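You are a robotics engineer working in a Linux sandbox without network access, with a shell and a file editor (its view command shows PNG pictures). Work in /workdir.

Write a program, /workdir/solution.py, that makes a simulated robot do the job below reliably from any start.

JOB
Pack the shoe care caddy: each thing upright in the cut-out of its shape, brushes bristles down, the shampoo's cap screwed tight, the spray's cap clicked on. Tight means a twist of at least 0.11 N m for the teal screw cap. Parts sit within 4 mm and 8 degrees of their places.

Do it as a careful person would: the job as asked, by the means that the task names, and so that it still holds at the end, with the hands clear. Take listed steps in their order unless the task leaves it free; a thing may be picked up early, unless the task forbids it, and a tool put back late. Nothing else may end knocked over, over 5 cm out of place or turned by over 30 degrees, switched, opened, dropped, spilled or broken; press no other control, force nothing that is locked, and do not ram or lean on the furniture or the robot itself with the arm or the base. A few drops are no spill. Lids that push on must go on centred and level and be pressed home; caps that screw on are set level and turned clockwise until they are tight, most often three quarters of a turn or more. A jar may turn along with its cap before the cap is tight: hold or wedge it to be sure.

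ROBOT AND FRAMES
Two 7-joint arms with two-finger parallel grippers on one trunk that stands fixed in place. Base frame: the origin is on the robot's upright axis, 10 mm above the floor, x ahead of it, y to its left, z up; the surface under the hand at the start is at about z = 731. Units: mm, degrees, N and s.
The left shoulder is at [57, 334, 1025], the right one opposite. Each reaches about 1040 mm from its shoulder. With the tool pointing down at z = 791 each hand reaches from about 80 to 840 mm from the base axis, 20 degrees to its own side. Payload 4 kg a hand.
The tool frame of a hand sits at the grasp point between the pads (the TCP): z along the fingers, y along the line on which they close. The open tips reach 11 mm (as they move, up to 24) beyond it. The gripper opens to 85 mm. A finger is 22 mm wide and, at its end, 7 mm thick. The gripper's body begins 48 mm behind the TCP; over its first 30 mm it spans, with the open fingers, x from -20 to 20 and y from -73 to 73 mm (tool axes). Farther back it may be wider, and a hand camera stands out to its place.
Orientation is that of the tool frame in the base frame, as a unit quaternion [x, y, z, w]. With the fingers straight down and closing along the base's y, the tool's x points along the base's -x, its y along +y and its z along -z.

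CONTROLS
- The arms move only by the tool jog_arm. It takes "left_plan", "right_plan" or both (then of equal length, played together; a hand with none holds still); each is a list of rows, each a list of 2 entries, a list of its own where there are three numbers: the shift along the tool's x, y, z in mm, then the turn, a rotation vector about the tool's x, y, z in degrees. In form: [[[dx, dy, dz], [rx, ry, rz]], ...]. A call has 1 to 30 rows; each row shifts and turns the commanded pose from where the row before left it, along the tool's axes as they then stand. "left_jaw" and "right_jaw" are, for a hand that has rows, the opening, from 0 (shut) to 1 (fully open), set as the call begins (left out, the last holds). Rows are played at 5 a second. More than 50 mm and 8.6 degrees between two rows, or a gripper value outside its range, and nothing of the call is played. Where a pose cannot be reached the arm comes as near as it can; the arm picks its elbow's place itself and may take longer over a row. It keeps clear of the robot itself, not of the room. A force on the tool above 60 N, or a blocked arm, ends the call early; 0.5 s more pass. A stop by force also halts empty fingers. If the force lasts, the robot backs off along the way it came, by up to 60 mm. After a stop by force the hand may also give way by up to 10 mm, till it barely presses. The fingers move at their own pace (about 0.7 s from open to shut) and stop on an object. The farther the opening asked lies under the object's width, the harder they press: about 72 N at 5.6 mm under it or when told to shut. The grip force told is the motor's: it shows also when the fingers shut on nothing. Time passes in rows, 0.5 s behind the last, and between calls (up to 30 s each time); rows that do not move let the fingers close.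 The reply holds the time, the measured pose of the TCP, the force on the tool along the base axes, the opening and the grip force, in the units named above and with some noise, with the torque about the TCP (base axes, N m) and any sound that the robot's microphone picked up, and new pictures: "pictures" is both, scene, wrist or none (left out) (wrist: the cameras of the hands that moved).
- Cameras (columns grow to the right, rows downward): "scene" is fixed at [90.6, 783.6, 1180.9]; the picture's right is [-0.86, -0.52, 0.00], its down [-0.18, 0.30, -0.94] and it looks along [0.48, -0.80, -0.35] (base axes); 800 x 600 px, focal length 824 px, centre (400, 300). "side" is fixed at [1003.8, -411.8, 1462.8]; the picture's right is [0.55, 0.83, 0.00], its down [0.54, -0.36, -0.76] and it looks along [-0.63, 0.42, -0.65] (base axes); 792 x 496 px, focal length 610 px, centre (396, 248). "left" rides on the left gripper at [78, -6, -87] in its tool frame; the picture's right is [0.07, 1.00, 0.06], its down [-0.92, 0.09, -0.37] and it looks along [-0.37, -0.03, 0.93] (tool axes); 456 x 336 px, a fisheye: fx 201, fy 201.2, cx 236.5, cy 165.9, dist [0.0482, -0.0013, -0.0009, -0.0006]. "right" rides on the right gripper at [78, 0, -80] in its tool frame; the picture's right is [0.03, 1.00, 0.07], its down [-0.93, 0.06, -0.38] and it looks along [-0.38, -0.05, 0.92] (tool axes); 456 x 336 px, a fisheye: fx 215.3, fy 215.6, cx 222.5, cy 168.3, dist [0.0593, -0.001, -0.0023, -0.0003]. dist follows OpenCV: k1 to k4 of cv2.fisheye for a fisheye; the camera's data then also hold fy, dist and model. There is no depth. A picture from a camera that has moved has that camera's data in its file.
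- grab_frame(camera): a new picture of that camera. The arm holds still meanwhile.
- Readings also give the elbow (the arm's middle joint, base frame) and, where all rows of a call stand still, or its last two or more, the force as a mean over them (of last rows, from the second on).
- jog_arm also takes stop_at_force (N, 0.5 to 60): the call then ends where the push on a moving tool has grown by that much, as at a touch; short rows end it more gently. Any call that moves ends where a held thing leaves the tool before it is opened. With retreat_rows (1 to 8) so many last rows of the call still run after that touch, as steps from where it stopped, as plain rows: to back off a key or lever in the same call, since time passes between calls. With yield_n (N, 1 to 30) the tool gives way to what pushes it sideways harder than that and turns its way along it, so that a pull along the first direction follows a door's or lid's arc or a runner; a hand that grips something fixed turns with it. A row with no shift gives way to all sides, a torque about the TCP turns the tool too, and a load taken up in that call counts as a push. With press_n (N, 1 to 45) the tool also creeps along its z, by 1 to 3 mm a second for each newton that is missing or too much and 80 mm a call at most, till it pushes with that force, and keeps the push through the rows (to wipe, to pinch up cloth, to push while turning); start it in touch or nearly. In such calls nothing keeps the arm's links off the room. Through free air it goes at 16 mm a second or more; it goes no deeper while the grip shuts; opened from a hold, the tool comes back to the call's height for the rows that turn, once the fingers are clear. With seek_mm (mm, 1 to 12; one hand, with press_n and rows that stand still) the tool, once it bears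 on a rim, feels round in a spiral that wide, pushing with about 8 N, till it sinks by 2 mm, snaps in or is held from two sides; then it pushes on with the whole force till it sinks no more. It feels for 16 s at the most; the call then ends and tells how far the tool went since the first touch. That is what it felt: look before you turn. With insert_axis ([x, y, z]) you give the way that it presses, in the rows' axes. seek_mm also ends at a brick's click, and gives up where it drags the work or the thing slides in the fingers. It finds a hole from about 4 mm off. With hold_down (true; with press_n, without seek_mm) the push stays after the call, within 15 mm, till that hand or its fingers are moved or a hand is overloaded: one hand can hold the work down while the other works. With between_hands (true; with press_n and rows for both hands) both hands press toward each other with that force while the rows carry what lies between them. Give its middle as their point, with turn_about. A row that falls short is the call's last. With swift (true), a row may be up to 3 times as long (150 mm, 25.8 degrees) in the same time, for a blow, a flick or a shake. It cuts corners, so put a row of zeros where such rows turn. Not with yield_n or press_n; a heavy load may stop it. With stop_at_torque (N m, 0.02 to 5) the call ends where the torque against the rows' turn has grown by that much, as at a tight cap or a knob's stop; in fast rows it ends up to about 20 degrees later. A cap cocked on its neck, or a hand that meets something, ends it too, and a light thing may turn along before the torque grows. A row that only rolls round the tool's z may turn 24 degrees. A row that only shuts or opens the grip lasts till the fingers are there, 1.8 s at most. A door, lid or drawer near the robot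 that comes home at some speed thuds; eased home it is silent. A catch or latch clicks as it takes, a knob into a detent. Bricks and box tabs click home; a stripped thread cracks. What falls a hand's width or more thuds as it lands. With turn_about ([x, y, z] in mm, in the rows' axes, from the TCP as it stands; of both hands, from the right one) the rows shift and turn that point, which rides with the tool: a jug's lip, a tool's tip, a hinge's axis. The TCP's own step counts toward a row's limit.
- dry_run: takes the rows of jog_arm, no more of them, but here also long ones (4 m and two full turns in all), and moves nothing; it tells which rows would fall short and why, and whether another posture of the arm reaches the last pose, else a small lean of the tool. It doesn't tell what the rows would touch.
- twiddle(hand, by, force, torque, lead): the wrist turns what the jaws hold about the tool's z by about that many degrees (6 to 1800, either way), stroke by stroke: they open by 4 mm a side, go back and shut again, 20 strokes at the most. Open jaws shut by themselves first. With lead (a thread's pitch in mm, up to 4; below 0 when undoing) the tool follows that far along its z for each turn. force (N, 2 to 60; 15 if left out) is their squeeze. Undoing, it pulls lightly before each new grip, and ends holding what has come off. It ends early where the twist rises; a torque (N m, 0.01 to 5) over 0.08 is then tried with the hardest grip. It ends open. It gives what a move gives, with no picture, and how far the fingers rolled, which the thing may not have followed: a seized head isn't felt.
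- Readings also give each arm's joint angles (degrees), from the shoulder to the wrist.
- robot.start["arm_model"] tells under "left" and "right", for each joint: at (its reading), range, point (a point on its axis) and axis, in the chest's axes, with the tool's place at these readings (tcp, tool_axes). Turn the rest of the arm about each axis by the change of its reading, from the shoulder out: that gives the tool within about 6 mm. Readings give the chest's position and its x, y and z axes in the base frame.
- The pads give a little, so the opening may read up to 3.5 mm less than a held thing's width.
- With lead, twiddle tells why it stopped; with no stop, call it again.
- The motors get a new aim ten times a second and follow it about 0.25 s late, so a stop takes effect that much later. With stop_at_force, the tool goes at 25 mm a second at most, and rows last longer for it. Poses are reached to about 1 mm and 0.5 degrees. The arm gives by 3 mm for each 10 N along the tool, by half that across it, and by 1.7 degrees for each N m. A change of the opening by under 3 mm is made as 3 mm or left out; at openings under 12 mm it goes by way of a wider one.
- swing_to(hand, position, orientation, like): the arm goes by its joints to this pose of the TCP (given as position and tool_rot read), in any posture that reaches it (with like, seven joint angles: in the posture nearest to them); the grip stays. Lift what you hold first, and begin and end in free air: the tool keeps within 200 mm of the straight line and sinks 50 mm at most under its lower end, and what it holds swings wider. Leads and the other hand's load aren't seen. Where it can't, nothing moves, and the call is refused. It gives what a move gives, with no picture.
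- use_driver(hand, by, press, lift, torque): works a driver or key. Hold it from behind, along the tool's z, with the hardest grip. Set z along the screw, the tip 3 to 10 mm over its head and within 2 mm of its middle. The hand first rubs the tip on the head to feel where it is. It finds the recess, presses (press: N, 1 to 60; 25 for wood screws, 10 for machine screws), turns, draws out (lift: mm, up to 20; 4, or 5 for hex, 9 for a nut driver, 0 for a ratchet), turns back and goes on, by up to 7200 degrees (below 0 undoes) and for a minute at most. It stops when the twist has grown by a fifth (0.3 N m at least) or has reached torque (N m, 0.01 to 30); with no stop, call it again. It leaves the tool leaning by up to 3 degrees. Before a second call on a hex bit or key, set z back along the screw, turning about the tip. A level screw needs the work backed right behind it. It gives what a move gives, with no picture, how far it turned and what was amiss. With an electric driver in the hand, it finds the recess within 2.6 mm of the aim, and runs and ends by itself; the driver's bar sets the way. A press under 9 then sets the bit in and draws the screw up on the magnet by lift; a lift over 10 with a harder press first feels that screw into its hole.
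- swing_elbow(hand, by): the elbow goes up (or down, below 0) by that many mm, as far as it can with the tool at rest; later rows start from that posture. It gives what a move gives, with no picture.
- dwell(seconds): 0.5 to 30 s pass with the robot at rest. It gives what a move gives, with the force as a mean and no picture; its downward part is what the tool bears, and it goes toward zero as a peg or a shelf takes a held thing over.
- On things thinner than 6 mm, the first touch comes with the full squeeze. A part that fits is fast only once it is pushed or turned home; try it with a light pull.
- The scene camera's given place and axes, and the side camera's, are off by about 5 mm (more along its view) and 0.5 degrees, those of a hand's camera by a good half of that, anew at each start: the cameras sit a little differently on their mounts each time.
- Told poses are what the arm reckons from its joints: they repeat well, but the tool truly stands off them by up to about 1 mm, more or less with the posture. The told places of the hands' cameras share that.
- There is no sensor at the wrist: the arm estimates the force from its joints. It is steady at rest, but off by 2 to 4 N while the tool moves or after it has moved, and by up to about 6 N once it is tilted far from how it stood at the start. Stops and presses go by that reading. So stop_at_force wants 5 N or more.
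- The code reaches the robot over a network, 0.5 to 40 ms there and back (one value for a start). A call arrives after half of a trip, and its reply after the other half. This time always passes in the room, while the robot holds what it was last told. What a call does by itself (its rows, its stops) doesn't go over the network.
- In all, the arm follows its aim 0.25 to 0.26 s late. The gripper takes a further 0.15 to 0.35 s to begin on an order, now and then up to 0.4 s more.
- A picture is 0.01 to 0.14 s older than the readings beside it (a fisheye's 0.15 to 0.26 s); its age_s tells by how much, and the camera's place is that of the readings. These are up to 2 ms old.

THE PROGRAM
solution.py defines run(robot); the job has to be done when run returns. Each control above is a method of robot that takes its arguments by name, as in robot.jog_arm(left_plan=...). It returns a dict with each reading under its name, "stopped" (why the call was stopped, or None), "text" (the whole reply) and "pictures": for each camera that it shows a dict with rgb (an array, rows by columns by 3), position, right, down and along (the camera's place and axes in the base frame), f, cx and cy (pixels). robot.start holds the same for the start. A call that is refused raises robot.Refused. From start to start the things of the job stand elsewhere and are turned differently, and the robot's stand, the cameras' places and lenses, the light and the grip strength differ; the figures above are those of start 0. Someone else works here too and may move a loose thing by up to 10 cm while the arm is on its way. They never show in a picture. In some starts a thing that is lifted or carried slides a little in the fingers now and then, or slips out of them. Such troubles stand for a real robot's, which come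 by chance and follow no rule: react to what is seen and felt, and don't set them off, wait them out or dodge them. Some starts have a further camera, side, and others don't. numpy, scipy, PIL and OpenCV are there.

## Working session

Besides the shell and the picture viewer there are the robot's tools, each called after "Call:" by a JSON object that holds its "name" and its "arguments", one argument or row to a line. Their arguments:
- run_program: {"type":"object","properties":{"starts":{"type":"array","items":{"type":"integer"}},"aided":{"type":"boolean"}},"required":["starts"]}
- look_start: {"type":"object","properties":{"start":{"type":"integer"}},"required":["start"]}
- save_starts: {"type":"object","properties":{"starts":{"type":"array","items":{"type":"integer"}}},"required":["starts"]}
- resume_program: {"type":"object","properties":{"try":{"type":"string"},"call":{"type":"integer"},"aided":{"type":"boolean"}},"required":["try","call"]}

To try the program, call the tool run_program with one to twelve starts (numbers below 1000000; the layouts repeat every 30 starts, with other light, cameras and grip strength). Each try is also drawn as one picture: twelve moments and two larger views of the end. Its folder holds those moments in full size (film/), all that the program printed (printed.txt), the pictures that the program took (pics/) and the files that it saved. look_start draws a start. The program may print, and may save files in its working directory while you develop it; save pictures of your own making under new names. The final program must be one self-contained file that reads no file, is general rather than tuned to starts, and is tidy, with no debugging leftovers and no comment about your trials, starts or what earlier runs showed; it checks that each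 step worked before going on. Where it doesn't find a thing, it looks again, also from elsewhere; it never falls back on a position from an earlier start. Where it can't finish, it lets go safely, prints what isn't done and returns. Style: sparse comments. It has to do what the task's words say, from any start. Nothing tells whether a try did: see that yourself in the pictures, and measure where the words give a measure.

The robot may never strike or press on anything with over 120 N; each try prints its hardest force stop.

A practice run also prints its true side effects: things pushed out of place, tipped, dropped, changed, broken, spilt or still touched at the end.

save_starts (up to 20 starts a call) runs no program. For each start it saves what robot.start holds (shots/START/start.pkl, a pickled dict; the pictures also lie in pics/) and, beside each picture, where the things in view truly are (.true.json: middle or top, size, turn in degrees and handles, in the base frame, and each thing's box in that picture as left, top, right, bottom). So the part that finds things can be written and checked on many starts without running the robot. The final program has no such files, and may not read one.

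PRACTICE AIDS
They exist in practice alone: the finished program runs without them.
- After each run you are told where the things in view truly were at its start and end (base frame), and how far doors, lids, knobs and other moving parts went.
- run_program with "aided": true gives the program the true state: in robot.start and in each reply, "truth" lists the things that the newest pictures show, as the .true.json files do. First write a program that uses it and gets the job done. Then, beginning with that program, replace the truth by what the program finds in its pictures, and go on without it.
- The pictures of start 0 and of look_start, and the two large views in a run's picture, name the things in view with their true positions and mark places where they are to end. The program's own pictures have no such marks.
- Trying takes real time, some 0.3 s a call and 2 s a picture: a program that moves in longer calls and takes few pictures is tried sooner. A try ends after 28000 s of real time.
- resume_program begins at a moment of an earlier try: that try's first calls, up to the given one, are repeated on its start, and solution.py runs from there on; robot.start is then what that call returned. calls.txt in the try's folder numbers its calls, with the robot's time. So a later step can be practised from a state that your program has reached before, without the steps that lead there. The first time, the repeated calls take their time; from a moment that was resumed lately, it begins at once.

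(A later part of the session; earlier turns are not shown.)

```bash
cd /workdir && ls -la . dev && wc -l dev/*.py
```

```text
.:
total 76
drwxr-xr-x  8 agent agent  4096 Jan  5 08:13 .
drwxr-xr-x 22 root  root   4096 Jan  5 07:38 ..
drwxr-xr-x  2 agent agent  4096 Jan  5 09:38 dev
drwxr-xr-x  2 agent agent  4096 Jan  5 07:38 pics
drwxr-xr-x 36 agent agent  4096 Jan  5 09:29 runs
drwxr-xr-x 42 agent agent  4096 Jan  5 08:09 shots
-rw-r--r--  1 agent agent 39483 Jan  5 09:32 solution.py
drwxr-xr-x  3 agent agent  4096 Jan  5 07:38 start0
drwxr-xr-x  2 agent agent  4096 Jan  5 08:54 viz

dev:
total 2832
drwxr-xr-x 2 agent agent    4096 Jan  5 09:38 .
drwxr-xr-x 8 agent agent    4096 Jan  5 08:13 ..
-rw-r--r-- 1 agent agent     847 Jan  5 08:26 ba0.pkl
-rw-r--r-- 1 agent agent    3094 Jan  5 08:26 ba0.py
-rw-r--r-- 1 agent agent    2103 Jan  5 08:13 base0.py
-rw-r--r-- 1 agent agent     349 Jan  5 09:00 build.py
-rw-r--r-- 1 agent agent     688 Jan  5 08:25 cam0.py
-rw-r--r-- 1 agent agent 2677112 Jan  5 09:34 colours.pkl
-rw-r--r-- 1 agent agent    9768 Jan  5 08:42 exp2.py
-rw-r--r-- 1 agent agent     234 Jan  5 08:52 f.sh
-rw-r--r-- 1 agent agent   11391 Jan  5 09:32 m1_motion.py
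-rw-r--r-- 1 agent agent   10558 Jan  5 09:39 m2_shapes.py
-rw-r--r-- 1 agent agent   13096 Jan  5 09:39 m3_vision.py
-rw-r--r-- 1 agent agent   11878 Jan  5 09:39 m4_things.py
-rw-r--r-- 1 agent agent    5261 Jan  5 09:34 m6_task.py
-rw-r--r-- 1 agent agent     614 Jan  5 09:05 mont.py
-rw-r--r-- 1 agent agent    5864 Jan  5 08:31 motion.py
-rw-r--r-- 1 agent agent    2654 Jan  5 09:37 replay.py
-rw-r--r-- 1 agent agent   52184 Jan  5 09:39 sol.py
-rw-r--r-- 1 agent agent     869 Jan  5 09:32 t_cal.py
-rw-r--r-- 1 agent agent    1482 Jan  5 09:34 t_col.py
-rw-r--r-- 1 agent agent     925 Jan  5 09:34 t_col2.py
-rw-r--r-- 1 agent agent    1207 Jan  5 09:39 t_find.py
-rw-r--r-- 1 agent agent     366 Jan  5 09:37 t_odd.py
-rw-r--r-- 1 agent agent     374 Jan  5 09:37 t_over.py
-rw-r--r-- 1 agent agent     793 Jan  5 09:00 t_sight.py
-rw-r--r-- 1 agent agent     510 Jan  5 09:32 t_sizes.py
-rw-r--r-- 1 agent agent    2755 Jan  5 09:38 t_tune.py
-rw-r--r-- 1 agent agent     591 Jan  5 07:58 tab.py
-rw-r--r-- 1 agent agent    2264 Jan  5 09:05 tail_rec.py
    51 dev/ba0.py
    45 dev/base0.py
     8 dev/build.py
    13 dev/cam0.py
   213 dev/exp2.py
   305 dev/m1_motion.py
   209 dev/m2_shapes.py
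   258 dev/m3_vision.py
   226 dev/m4_things.py
    99 dev/m6_task.py
    11 dev/mont.py
   148 dev/motion.py
    40 dev/replay.py
  1097 dev/sol.py
    15 dev/t_cal.py
    22 dev/t_col.py
    14 dev/t_col2.py
    12 dev/t_find.py
     9 dev/t_odd.py
     8 dev/t_over.py
    14 dev/t_sight.py
     8 dev/t_sizes.py
    38 dev/t_tune.py
    18 dev/tab.py
    41 dev/tail_rec.py
  2922 total
```

```bash
cd /workdir && cat dev/m1_motion.py
```

```text
"""Packs the shoe care caddy, finding everything with the two hand cameras."""
from contextlib import suppress
from dataclasses import dataclass
from functools import cached_property, lru_cache
from itertools import product

import cv2
import numpy as np
from scipy import fft, ndimage
from scipy.optimize import least_squares, linear_sum_assignment
from scipy.spatial import ConvexHull, cKDTree
from scipy.spatial.transform import Rotation

UP = np.array([0.0, 0.0, 1.0])
DOWN = np.diag([-1.0, 1.0, -1.0])
STILL = [[0.0, 0.0, 0.0], [0.0, 0.0, 0.0]]
OPEN = 85.0


class Setback(Exception):
    """A step did not work; the scene has to be looked at again."""


# ---------------------------------------------------------------- geometry

def norm(v):
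    return np.linalg.norm(v, axis=-1)


def unit(v):
    v = np.asarray(v, float)
    return v / np.maximum(norm(v), 1e-9)[..., None]


def dot(a, b):
    return (a * b).sum(-1)


def over(value, limit):
    return np.maximum(value - limit, 0)


def wrap(angle, period=360.0):
    return (angle + period / 2) % period - period / 2


def angle_between(a, b):
    return np.degrees(np.arccos(np.clip(dot(unit(a), unit(b)), -1, 1)))


def turn(vector):
    return Rotation.from_rotvec(np.array(vector, float), degrees=True).as_matrix()


def turn_of(R):
    return Rotation.from_matrix(R).as_rotvec(degrees=True)


def turn_between(A, B):
    return np.degrees(np.arccos(np.clip(((A * B).sum((-1, -2)) - 1) / 2, -1, 1)))


def rz(angle):
    c, s = np.cos(np.radians(angle)), np.sin(np.radians(angle))
    return np.array([[c, -s, 0], [s, c, 0], [0, 0, 1.0]])


def swing(a, b):
    """Rotation vector of the shortest turn from direction a to direction b."""
    return unit(np.cross(a, b)) * angle_between(a, b)


def heading(v):
    return np.degrees(np.arctan2(v[1], v[0]))


def lean_and_yaw(R):
    lean = swing(-UP, R[:, 2])
    return lean, heading(turn(-lean) @ -R[:, 0])


def at_height(xy, z):
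    xy = np.asarray(xy, float)[..., :2]
    return np.concatenate([xy, np.broadcast_to(z, xy.shape[:-1])[..., None]], -1)


@dataclass
class Pose:
    p: np.ndarray
    R: np.ndarray

    def __matmul__(self, other):
        return Pose(self.p + self.R @ other.p, self.R @ other.R)

    def __call__(self, points):
        return points @ self.R.T + self.p

    def __add__(self, shift):
        return Pose(self.p + shift, self.R)

    @property
    def inverse(self):
        return Pose(-self.p @ self.R, self.R.T)

    @property
    def tilt(self):
        return angle_between(self.R[:, 2], UP)

    def turned(self, vector, about):
        R = turn(vector)
        return Pose(about + R @ (self.p - about), R @ self.R)


def line(a, b, spin=None, step=45.0, twist=8.0):
    """Tool poses from a to b, one for each row; spin is the change of yaw on the way."""
    (lean_a, yaw_a), (lean_b, yaw_b) = lean_and_yaw(a.R), lean_and_yaw(b.R)
    spin = wrap(yaw_b - yaw_a) if spin is None else spin
    rows = max(norm(b.p - a.p) / step, (norm(lean_b - lean_a) + abs(spin)) / twist, 1)
    return [Pose(a.p + (b.p - a.p) * k, turn(lean_a + (lean_b - lean_a) * k) @ rz(yaw_a + spin * k) @ DOWN)
            for k in np.linspace(0, 1, int(np.ceil(rows)) + 1)[1:]]


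# ---------------------------------------------------------------- robot

def tip_reach(opening):
    """How far the finger tips stand beyond the TCP; their linkage swings forward as they close."""
    return np.sqrt(57.15 ** 2 - (opening / 2 - 4.9) ** 2) - 32.0


def box_points(x, y, z, gap):
    grid = np.stack(np.meshgrid(*[np.linspace(a, b, int(abs(b - a) / gap) + 2) for a, b in (x, y, z)]), -1)
    shell = np.ones(grid.shape[:3], bool)
    shell[1:-1, 1:-1, 1:-1] = False
    return grid[shell]


def finger_boxes(opening):
    half, tip = opening / 2, tip_reach(opening)
    boxes = [((-11, 11), (half, half + 8), (tip - 12, tip)),
             ((-11, 11), (half, half + 12), (tip - 28, tip - 12)),
             ((-13, 13), (half, half + 18), (tip - 40, tip - 28)),
             ((-19, 19), (half + 1, half + 33), (-55, tip - 40)),
             ((-20, 20), (0, 73), (-100, -52))]
    return [(x, (side * y[0], side * y[1]), z) for x, y, z in boxes for side in (1, -1)]


@lru_cache(maxsize=None)
def hand_points(opening):
    """Points on the gripper, its cameras and the wrist, in the tool frame."""
    boxes = finger_boxes(opening)
    parts = [box_points(*box, 8) for box in boxes[:6]] + [box_points(*box, 14) for box in boxes[6:]]
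    parts += [box_points((62, 104), (-20, 20), (-112, -70), 14), box_points((-58, -36), (-18, 18), (-128, -86), 14),
              box_points((40, 88), (-52, 52), (-165, -130), 22)]
    parts += [at_height(ellipse(44, 44, 14), z) for z in range(-100, -330, -28)]
    return np.concatenate(parts)


@lru_cache(maxsize=None)
def hand_outline():
    points = hand_points(OPEN)[hand_points(OPEN)[:, 2] > -170]
    return points[ConvexHull(points).vertices]


class Arm:
    def __init__(self, rig, side):
        self.rig, self.side = rig, side
        start = rig.robot.start
        model = {key: np.array(value, float) for key, value in start['arm_model'][side].items()}
        chest = Pose(np.array(start['chest position']), np.array(start['chest axes']).T)
        joints = chest(np.array([*model['point'][1::2], model['tcp']]))
        self.shoulder = joints[0]
        self.upper, self.fore, self.hand = norm(np.diff(joints, axis=0))
        self.roll_sense = -np.sign(dot(model['axis'][6], model['tool_axes'][2]))
        self.reach = self.upper + self.fore - 7
        self.aim = self.pose
        self.camera = Camera(self.pose.inverse @ told_pose(start['pictures'][side]))
        self.load = None
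        self.grasp = None

    def read(self, name):
        return np.array(self.rig.state[f'{self.side}_{name}'], float)

    @property
    def pose(self):
        return Pose(self.read('position'), Rotation.from_quat(self.read('tool_rot')).as_matrix())

    @property
    def opening(self):
        return float(self.read('gripper_width'))

    def look(self):
        picture = self.rig.call('grab_frame', camera=self.side)['pictures'][self.side]
        return View(self.camera, picture, self.pose, self.opening)

    def stretch(self, p, R):
        return p - R[..., 2] * self.hand - self.shoulder

    def top_elbow(self, span):
        length, out = norm(span), unit(span)
        run = (self.upper ** 2 - self.fore ** 2 + length ** 2) / (2 * length)
        rise = np.sqrt(np.maximum(self.upper ** 2 - run ** 2, 0))
        return out * run[..., None] + unit(UP - out * out[..., 2:]) * rise[..., None]

    def wrist_angles(self, p, R):
        span = self.stretch(p, R)
        forearm = span - self.top_elbow(span)
        roll = np.arctan2(dot(forearm, R[..., 1]), dot(forearm, R[..., 0]))
        return angle_between(forearm, R[..., 2]), np.degrees(roll)

    def strain(self, p, R):
        """Cost of holding the tool at these poses with the elbow up; infinite where it can't."""
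        span, (bend, roll) = self.stretch(p, R), np.abs(self.wrist_angles(p, R))
        length = norm(span)
        able = (length < self.reach) & (length > 300) & (norm(span[..., :2]) > 170)
        able &= (bend > 22) & (bend < 108) & (roll < 158)
        elbow_out = dot(self.top_elbow(span)[..., :2], unit(span[..., :2]))
        cost = over(length, self.reach - 20) / 20 + over(roll, 130) / 40 + over(100, elbow_out) / 40
        return np.where(able, cost, np.inf)

    def within_reach(self, pose):
        """The pose, with the tool leant toward the shoulder as far as the arm's length asks for."""
        for _ in range(6):
            span = self.stretch(pose.p, pose.R)
            excess = norm(span) - self.reach - 2
            if excess < 0.05:
                break
            axis = np.cross(pose.R[:, 2], unit(span))
            pose = pose.turned(unit(axis) * np.degrees(excess / self.hand / max(norm(axis), 0.5)), pose.p)
        return pose

    def spin_to(self, goal):
        """The change of yaw, the short or the long way round, that keeps the wrist off its stops."""
        short = wrap(lean_and_yaw(goal.R)[1] - lean_and_yaw(self.aim.R)[1])
        rolls = [self.wrist_angles(pose.p, pose.R)[1] for pose in line(self.aim, goal, short)]
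        rolls = np.unwrap([self.roll_sense * self.read('joint angles')[6], *rolls], period=360)
        return short - 360 * np.round(rolls[-1] / 360)

    def raise_elbow(self):
        top = self.shoulder + self.top_elbow(self.stretch(self.aim.p, self.aim.R))
        sag = top[2] - self.read('elbow')[2]
        if sag > 15:
            self.rig.call('swing_elbow', hand=self.side, by=float(min(sag, 300)))
            self.aim = self.pose

    @property
    def twisted(self):
        joints = self.read('joint angles')
        return np.abs(joints[[0, 2, 4]]).max() > 105 or joints[5] < 0

    def untwist(self, pose):
        with suppress(self.rig.robot.Refused):
            self.rig.call('swing_to', hand=self.side, position=pose.p.tolist(), like=[0, 25, 0, 85, 0, 70, 0],
                          orientation=Rotation.from_matrix(pose.R).as_quat().tolist())
        self.aim = self.pose

    def play(self, poses, jaw=None, rest=0, **options):
        rows, last = [], self.aim
        for pose in map(self.within_reach, poses):
            step = last.inverse @ pose
            parts = 1 + int(norm(turn_of(step.R)) > (25 if options.get('swift') else 8.5))
            rows += [[(step.p / parts).tolist(), (turn_of(step.R) / parts).tolist()]] * parts
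            last = pose
        rows += [STILL] * rest
        if jaw is not None:
            options[f'{self.side}_jaw'] = float(np.clip(jaw / OPEN, 0, 1))
        for first in range(0, len(rows), 30):
            reply = self.rig.call('jog_arm', **{f'{self.side}_plan': rows[first:first + 30]}, **options)
            if reply['stopped']:
                break
        # Rows start from the commanded pose, which is not told: it is tracked, and drawn toward the readings.
        miss = last.inverse @ self.pose
        lost = reply['stopped'] or 'press_n' in options or norm(miss.p) > 2.5 or norm(turn_of(miss.R)) > 1.5
        share = 1.0 if lost else 0.35
        self.aim = last @ Pose(miss.p * share, turn(turn_of(miss.R) * share))
        return reply

    def move(self, goal, step=45.0, **options):
        return self.play(line(self.aim, goal, step=step), **options)

    def travel(self, goal, height, jaw=None):
        """Goes up to that height, across, and down to the goal."""
        self.raise_elbow()
        start, end = [Pose(at_height(pose.p, max(pose.p[2], height)), pose.R) for pose in (self.aim, goal)]
        spin = self.spin_to(end)
        return self.play(line(self.aim, start) + line(start, end, spin) + line(end, goal), jaw, rest=1)

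    def set_jaw(self, opening):
        return self.play([], jaw=opening, rest=2)


class Rig:
    def __init__(self, robot):
        self.robot, self.state = robot, robot.start
        self.sounds = []
        self.arms = [Arm(self, side) for side in ('left', 'right')]

    def call(self, control, **arguments):
        reply = getattr(self.robot, control)(**arguments)
        if 'left_position' in reply:
            self.state = reply
        self.sounds += [row for row in reply['text'].splitlines() if row.startswith('heard')]
        return reply

    def other(self, arm):
        return self.arms[arm is self.arms[0]]
```

```bash
cd /workdir && cat dev/m2_shapes.py
```

```text
# ---------------------------------------------------------------- shapes

def ellipse(a, b, count=32):
    angles = np.arange(count) * 2 * np.pi / count
    return np.c_[a * np.cos(angles), b * np.sin(angles)]


def circle(radius):
    return ellipse(radius, radius)


def rectangle(a, b):
    return np.array([[a, b], [-a, b], [-a, -b], [a, -b]], float)


def rounded(a, b, radius):
    arcs = ellipse(radius, radius, 12)[(np.arange(4)[:, None] * 3 + np.arange(4)) % 12]
    return (rectangle(a - radius, b - radius)[:, None] + arcs).reshape(-1, 2)


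def along(starts, ends, gap):
    """Evenly spread points on segments: the points, their segment and the length each stands for."""
    lengths = norm(ends - starts)
    counts = np.maximum(np.round(lengths / gap), 1).astype(int)
    index = np.repeat(np.arange(len(counts)), counts)
    share = (np.arange(len(index)) - (np.cumsum(counts) - counts)[index] + 0.5) / counts[index]
    return starts[index] + (ends - starts)[index] * share[:, None], index, (lengths / counts)[index]


def rim_points(outline, gap):
    """Points along an outline and its outward normals there."""
    ends = np.roll(outline, -1, 0)
    points, index, _ = along(outline, ends, gap)
    return points, (unit(ends - outline)[:, ::-1] * [1, -1])[index]


def grown(outline, margin):
    after = unit(np.roll(outline, -1, 0) - outline)[:, ::-1] * [1, -1]
    before = np.roll(after, 1, 0)
    return outline + margin * (before + after) / (1 + dot(before, after))[:, None]


def prism(outline, bottom, top, colour):
    return [(bottom, outline, colour), (top, outline, colour)]


@dataclass
class Kind:
    """A thing at the kit's nominal size.

    parts: convex stacks of rings (height, outline, colour of the surface from the ring on).
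    symmetry: the turn about its axis that maps it on itself, 0 if it is round.
    mark: the colours by which it is spotted, and their height on it.
    grips: (direction in which the jaws close or None for any, height of the grip, cost).
    """
    parts: list
    symmetry: int
    mark: tuple
    grips: list
    squeeze: float = 7.0

    @property
    def outline(self):
        return max((ring[1] for part in self.parts for ring in part), key=lambda o: np.ptp(o, axis=0).prod())


# Hue and its tolerance; saturation where the colour begins, is sure and ends; least and most brightness (foam: 1).
COLOURS = {
    'any': (0, 89, -9, -8, 9, -9, 9),
    'tan': (62, 8, 0.04, 0.10, 0.21, 0.3, 2.5),
    'brown': (46, 13, 0.02, 0.07, 0.27, 0.1, 1.1),
    'yellow': (78, 8, 0.06, 0.14, 0.32, 0.3, 2.5),
    'red': (29, 9, 0.06, 0.20, 1, 0.15, 2),
    'orange': (61, 13, 0.08, 0.19, 1, 0.1, 2.5),
    'label': (65, 25, -0.005, 0.012, 0.07, 0.4, 3),
    'teal': (-158, 10, 0.03, 0.11, 1, 0.1, 2),
    'white': (56, 15, -0.003, 0.012, 0.045, 0.42, 3),
    'steel': (56, 15, -0.035, -0.01, 0.045, 0.42, 3),
    'gold': (80, 16, 0.03, 0.08, 0.3, 0.08, 2),
    'green': (155, 15, 0.02, 0.07, 0.3, 0.3, 1.6),
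    'blue': (-117, 9, 0.08, 0.14, 1, 0.1, 1.5),
    'black': (-107, 45, -0.06, -0.03, 0.06, -1, 0.2),
    'bristle': (69, 20, 0, 0.03, 0.1, 0.03, 1.1),
}
COLOUR_TABLE = np.array(list(COLOURS.values()), np.float32)
COLOUR_INDEX = {name: i for i, name in enumerate(COLOURS)}
ANY, GROUND = COLOUR_INDEX['any'], -1

BLOCK, OVAL, BOTTLE = rounded(58.6, 15.5, 7.7), ellipse(40.3, 15.6), ellipse(25.7, 14.8)
WEDGE = np.array([[22.3, -11.6], [13.5, 11.6], [-13.5, 11.6], [-22.3, -11.6]])
KINDS = {
    'sole brush': Kind([prism(BLOCK, 19.8, 34, 'tan') + [(36, grown(BLOCK, -2), 'tan')],
                        prism(grown(BLOCK, -5), 0, 19.8, 'black')],
                       180, (['tan'], 27), [(90, 26, 0)]),
    'oval brush': Kind([prism(OVAL, 19.6, 33.3, 'brown') + [(36, grown(OVAL, -2.7), 'brown')],
                        prism(grown(OVAL, -3.4), 0, 19.6, 'bristle')],
                       180, (['brown'], 27), [(90, 26, 0)]),
    'wax tin': Kind([[(0, circle(25.7), 'gold'), (29.4, circle(26.7), 'gold'), (30.2, circle(25.9), 'gold'),
                      (30.3, circle(21.8), 'green')]],
                    0, (['green', 'gold'], 15), [(None, 24.5, 0)]),
    'eraser': Kind([prism(WEDGE, 0, 33.9, 'yellow')],
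                   360, (['yellow'], 17), [(90, 25, 0), (0, 25, 4)], squeeze=5.0),
    'lace packet': Kind([prism(rectangle(16.6, 16.6), 0, 56.1, 'red')],
                        90, (['red'], 28), [(0, 42, 0), (90, 42, 0)], squeeze=2.3),
    'whitener stick': Kind([prism(ellipse(13.4, 13.4, 6) @ rz(30)[:2, :2], 0, 48.6, 'white'),
                            prism(circle(10.9), 48.6, 78, 'teal')],
                           60, (['teal'], 64), [(angle, 41, 0) for angle in (0, 60, 120)]),
    'shampoo': Kind([[(0, BOTTLE, 'orange'), (21.7, BOTTLE, 'label'), (67.8, BOTTLE, 'orange'),
                      (71.5, BOTTLE, 'orange'), (83, BOTTLE * 0.835, 'orange'), (87.1, BOTTLE * 0.62, 'orange')],
                     prism(circle(8), 87.1, 100.2, 'orange')],
                    180, (['orange'], 80), [(90, 62, 0), (0, 62, 3)]),
    'screw cap': Kind([prism(circle(12.6), 0, 17, 'teal')],
                      0, (['teal'], 9), [(None, 11.5, 0)]),
    'spray can': Kind([[(0, circle(19.9), 'steel'), (2.5, circle(19.9), 'blue'), (86.1, circle(19.9), 'steel'),
                        (92, circle(17), 'steel')],
                       prism(circle(17), 92, 99.6, 'steel') + [(104.6, circle(7), 'steel')],
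                       prism(circle(5.6), 104.6, 115.3, 'white')],
                      0, (['blue'], 45), [(None, 75, 0)]),
    'spray cap': Kind([prism(circle(19.6), 0, 29, 'white')],
                      0, (['white'], 15), [(None, 18, 0)], squeeze=4.0),
}
CAPPED = {'screw cap': ('shampoo', 88.0), 'spray cap': ('spray can', 91.0)}
BOARD, CADDY_RIM, CADDY_FOAM = rectangle(390, 175), rectangle(140, 95), rectangle(131.8, 86.9)
RIM_TOP, FOAM_TOP, CUT_FLOOR, CUT_PLAY, BOARD_THICKNESS = 28.0, 26.0, 12.2, 1.0, 12.0


class Shape:
    def __init__(self, parts, scale):
        self.faces, self.colours, self.first, edges = [], [], [], []
        for part in parts:
            rings = [at_height(outline, z) * scale for z, outline, _ in part]
            count, base = len(rings[0]), len(self.faces)
            self.first.append(base)
            self.faces += [rings[0][::-1], rings[-1]]
            self.colours += [part[0][2], part[-1][2]]
            for level, ring in enumerate(rings):
                band = base + 2 + level * count
                for i in range(count):
                    j, top = (i + 1) % count, level == len(rings) - 1
                    edges.append((ring[i], ring[j], band - count + i if level else base, base + 1 if top else band + i))
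                    if not top:
                        self.faces.append(np.array([ring[i], ring[j], rings[level + 1][j], rings[level + 1][i]]))
                        self.colours.append(part[level][2])
                        edges.append((ring[j], rings[level + 1][j], band + i, band + j))
        self.colours = np.array([COLOUR_INDEX[name] for name in self.colours])
        self.middles = np.array([face.mean(0) for face in self.faces])
        areas = np.array([np.cross(face, np.roll(face, -1, 0)).sum(0) / 2 for face in self.faces])
        self.normals = unit(areas)
        self.offsets = dot(self.normals, self.middles)
        starts, ends, *sides = map(np.array, zip(*edges))
        self.corners = np.unique(starts, axis=0)
        self.height = self.corners[:, 2].max()
        self.centre = UP * self.height / 2
        self.radius = norm(self.corners - self.centre).max()
        self.edge_points, index, self.edge_lengths = along(starts, ends, 3.0)
        self.edge_ways, self.edge_faces = unit(ends - starts)[index], np.array(sides).T[index]
        self.skin, self.skin_faces = self.scatter(norm(areas), 300)

    def scatter(self, areas, count):
        random = np.random.default_rng(0)
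        faces = np.searchsorted(np.cumsum(areas) / areas.sum(), (np.arange(count) + 0.5) / count)
        points = []
        for face in faces:
            ring, (share, depth) = self.faces[face], random.random(2)
            i = random.integers(len(ring))
            rim = ring[i] * share + ring[i - 1] * (1 - share)
            points.append(self.middles[face] + (rim - self.middles[face]) * np.sqrt(depth))
        return np.array(points), faces

    def holds(self, points):
        outside = np.maximum.reduceat(points @ self.normals.T - self.offsets, self.first, axis=1)
        return outside.min(1) < 1.0

    def first_hit(self, eye, points):
        """The share of the way from the eye to each point at which the ray enters the shape."""
        rate = (points - eye) @ self.normals.T
        share = (self.offsets - self.normals @ eye - 0.3) / np.where(rate == 0, 1e-9, rate)
        enter = np.maximum.reduceat(np.where(rate < 0, share, 0), self.first, axis=1)
        leave = np.minimum.reduceat(np.where(rate >= 0, share, np.inf), self.first, axis=1)
        return np.where(enter < leave, enter, np.inf).min(1)

    def contour(self, eye):
        """Visible edges: points, outward normals across the view, colours on both sides, weights."""
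        front = (self.normals @ eye > self.offsets)[self.edge_faces]
        faces = np.where(front[:, :1], self.edge_faces, self.edge_faces[:, ::-1])
        rim = front[:, 0] != front[:, 1]
        crease = dot(*self.normals[faces.T]) < 0.55
        keep = rim | front[:, 0] & (crease | np.not_equal(*self.colours[faces.T]))
        points, faces, rim = self.edge_points[keep], faces[keep], rim[keep]
        across = np.cross(self.edge_ways[keep], unit(points - eye))
        weights = norm(across) * self.edge_lengths[keep]
        across = unit(across) * np.sign(dot(across, points - self.middles[faces[:, 0]]))[:, None]
        inner = self.colours[faces[:, 0]]
        outer = np.where(rim, GROUND, self.colours[faces[:, 1]])
        seen = np.ones(len(points), bool)
        if len(self.first) > 1:
            seen = self.first_hit(eye, points) > 1
            outer[rim & np.isfinite(self.first_hit(eye, points + 2 * across))] = ANY
        return points[seen], across[seen], inner[seen], outer[seen], weights[seen]

    def surface(self, eye):
        """Visible surface points, their colours and weights."""
        facing = dot(self.normals[self.skin_faces], unit(eye - self.skin))
        seen = facing > 0.15
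        if len(self.first) > 1:
            seen[seen] = self.first_hit(eye, self.skin[seen]) > 1
        return self.skin[seen], self.colours[self.skin_faces[seen]], facing[seen]
```

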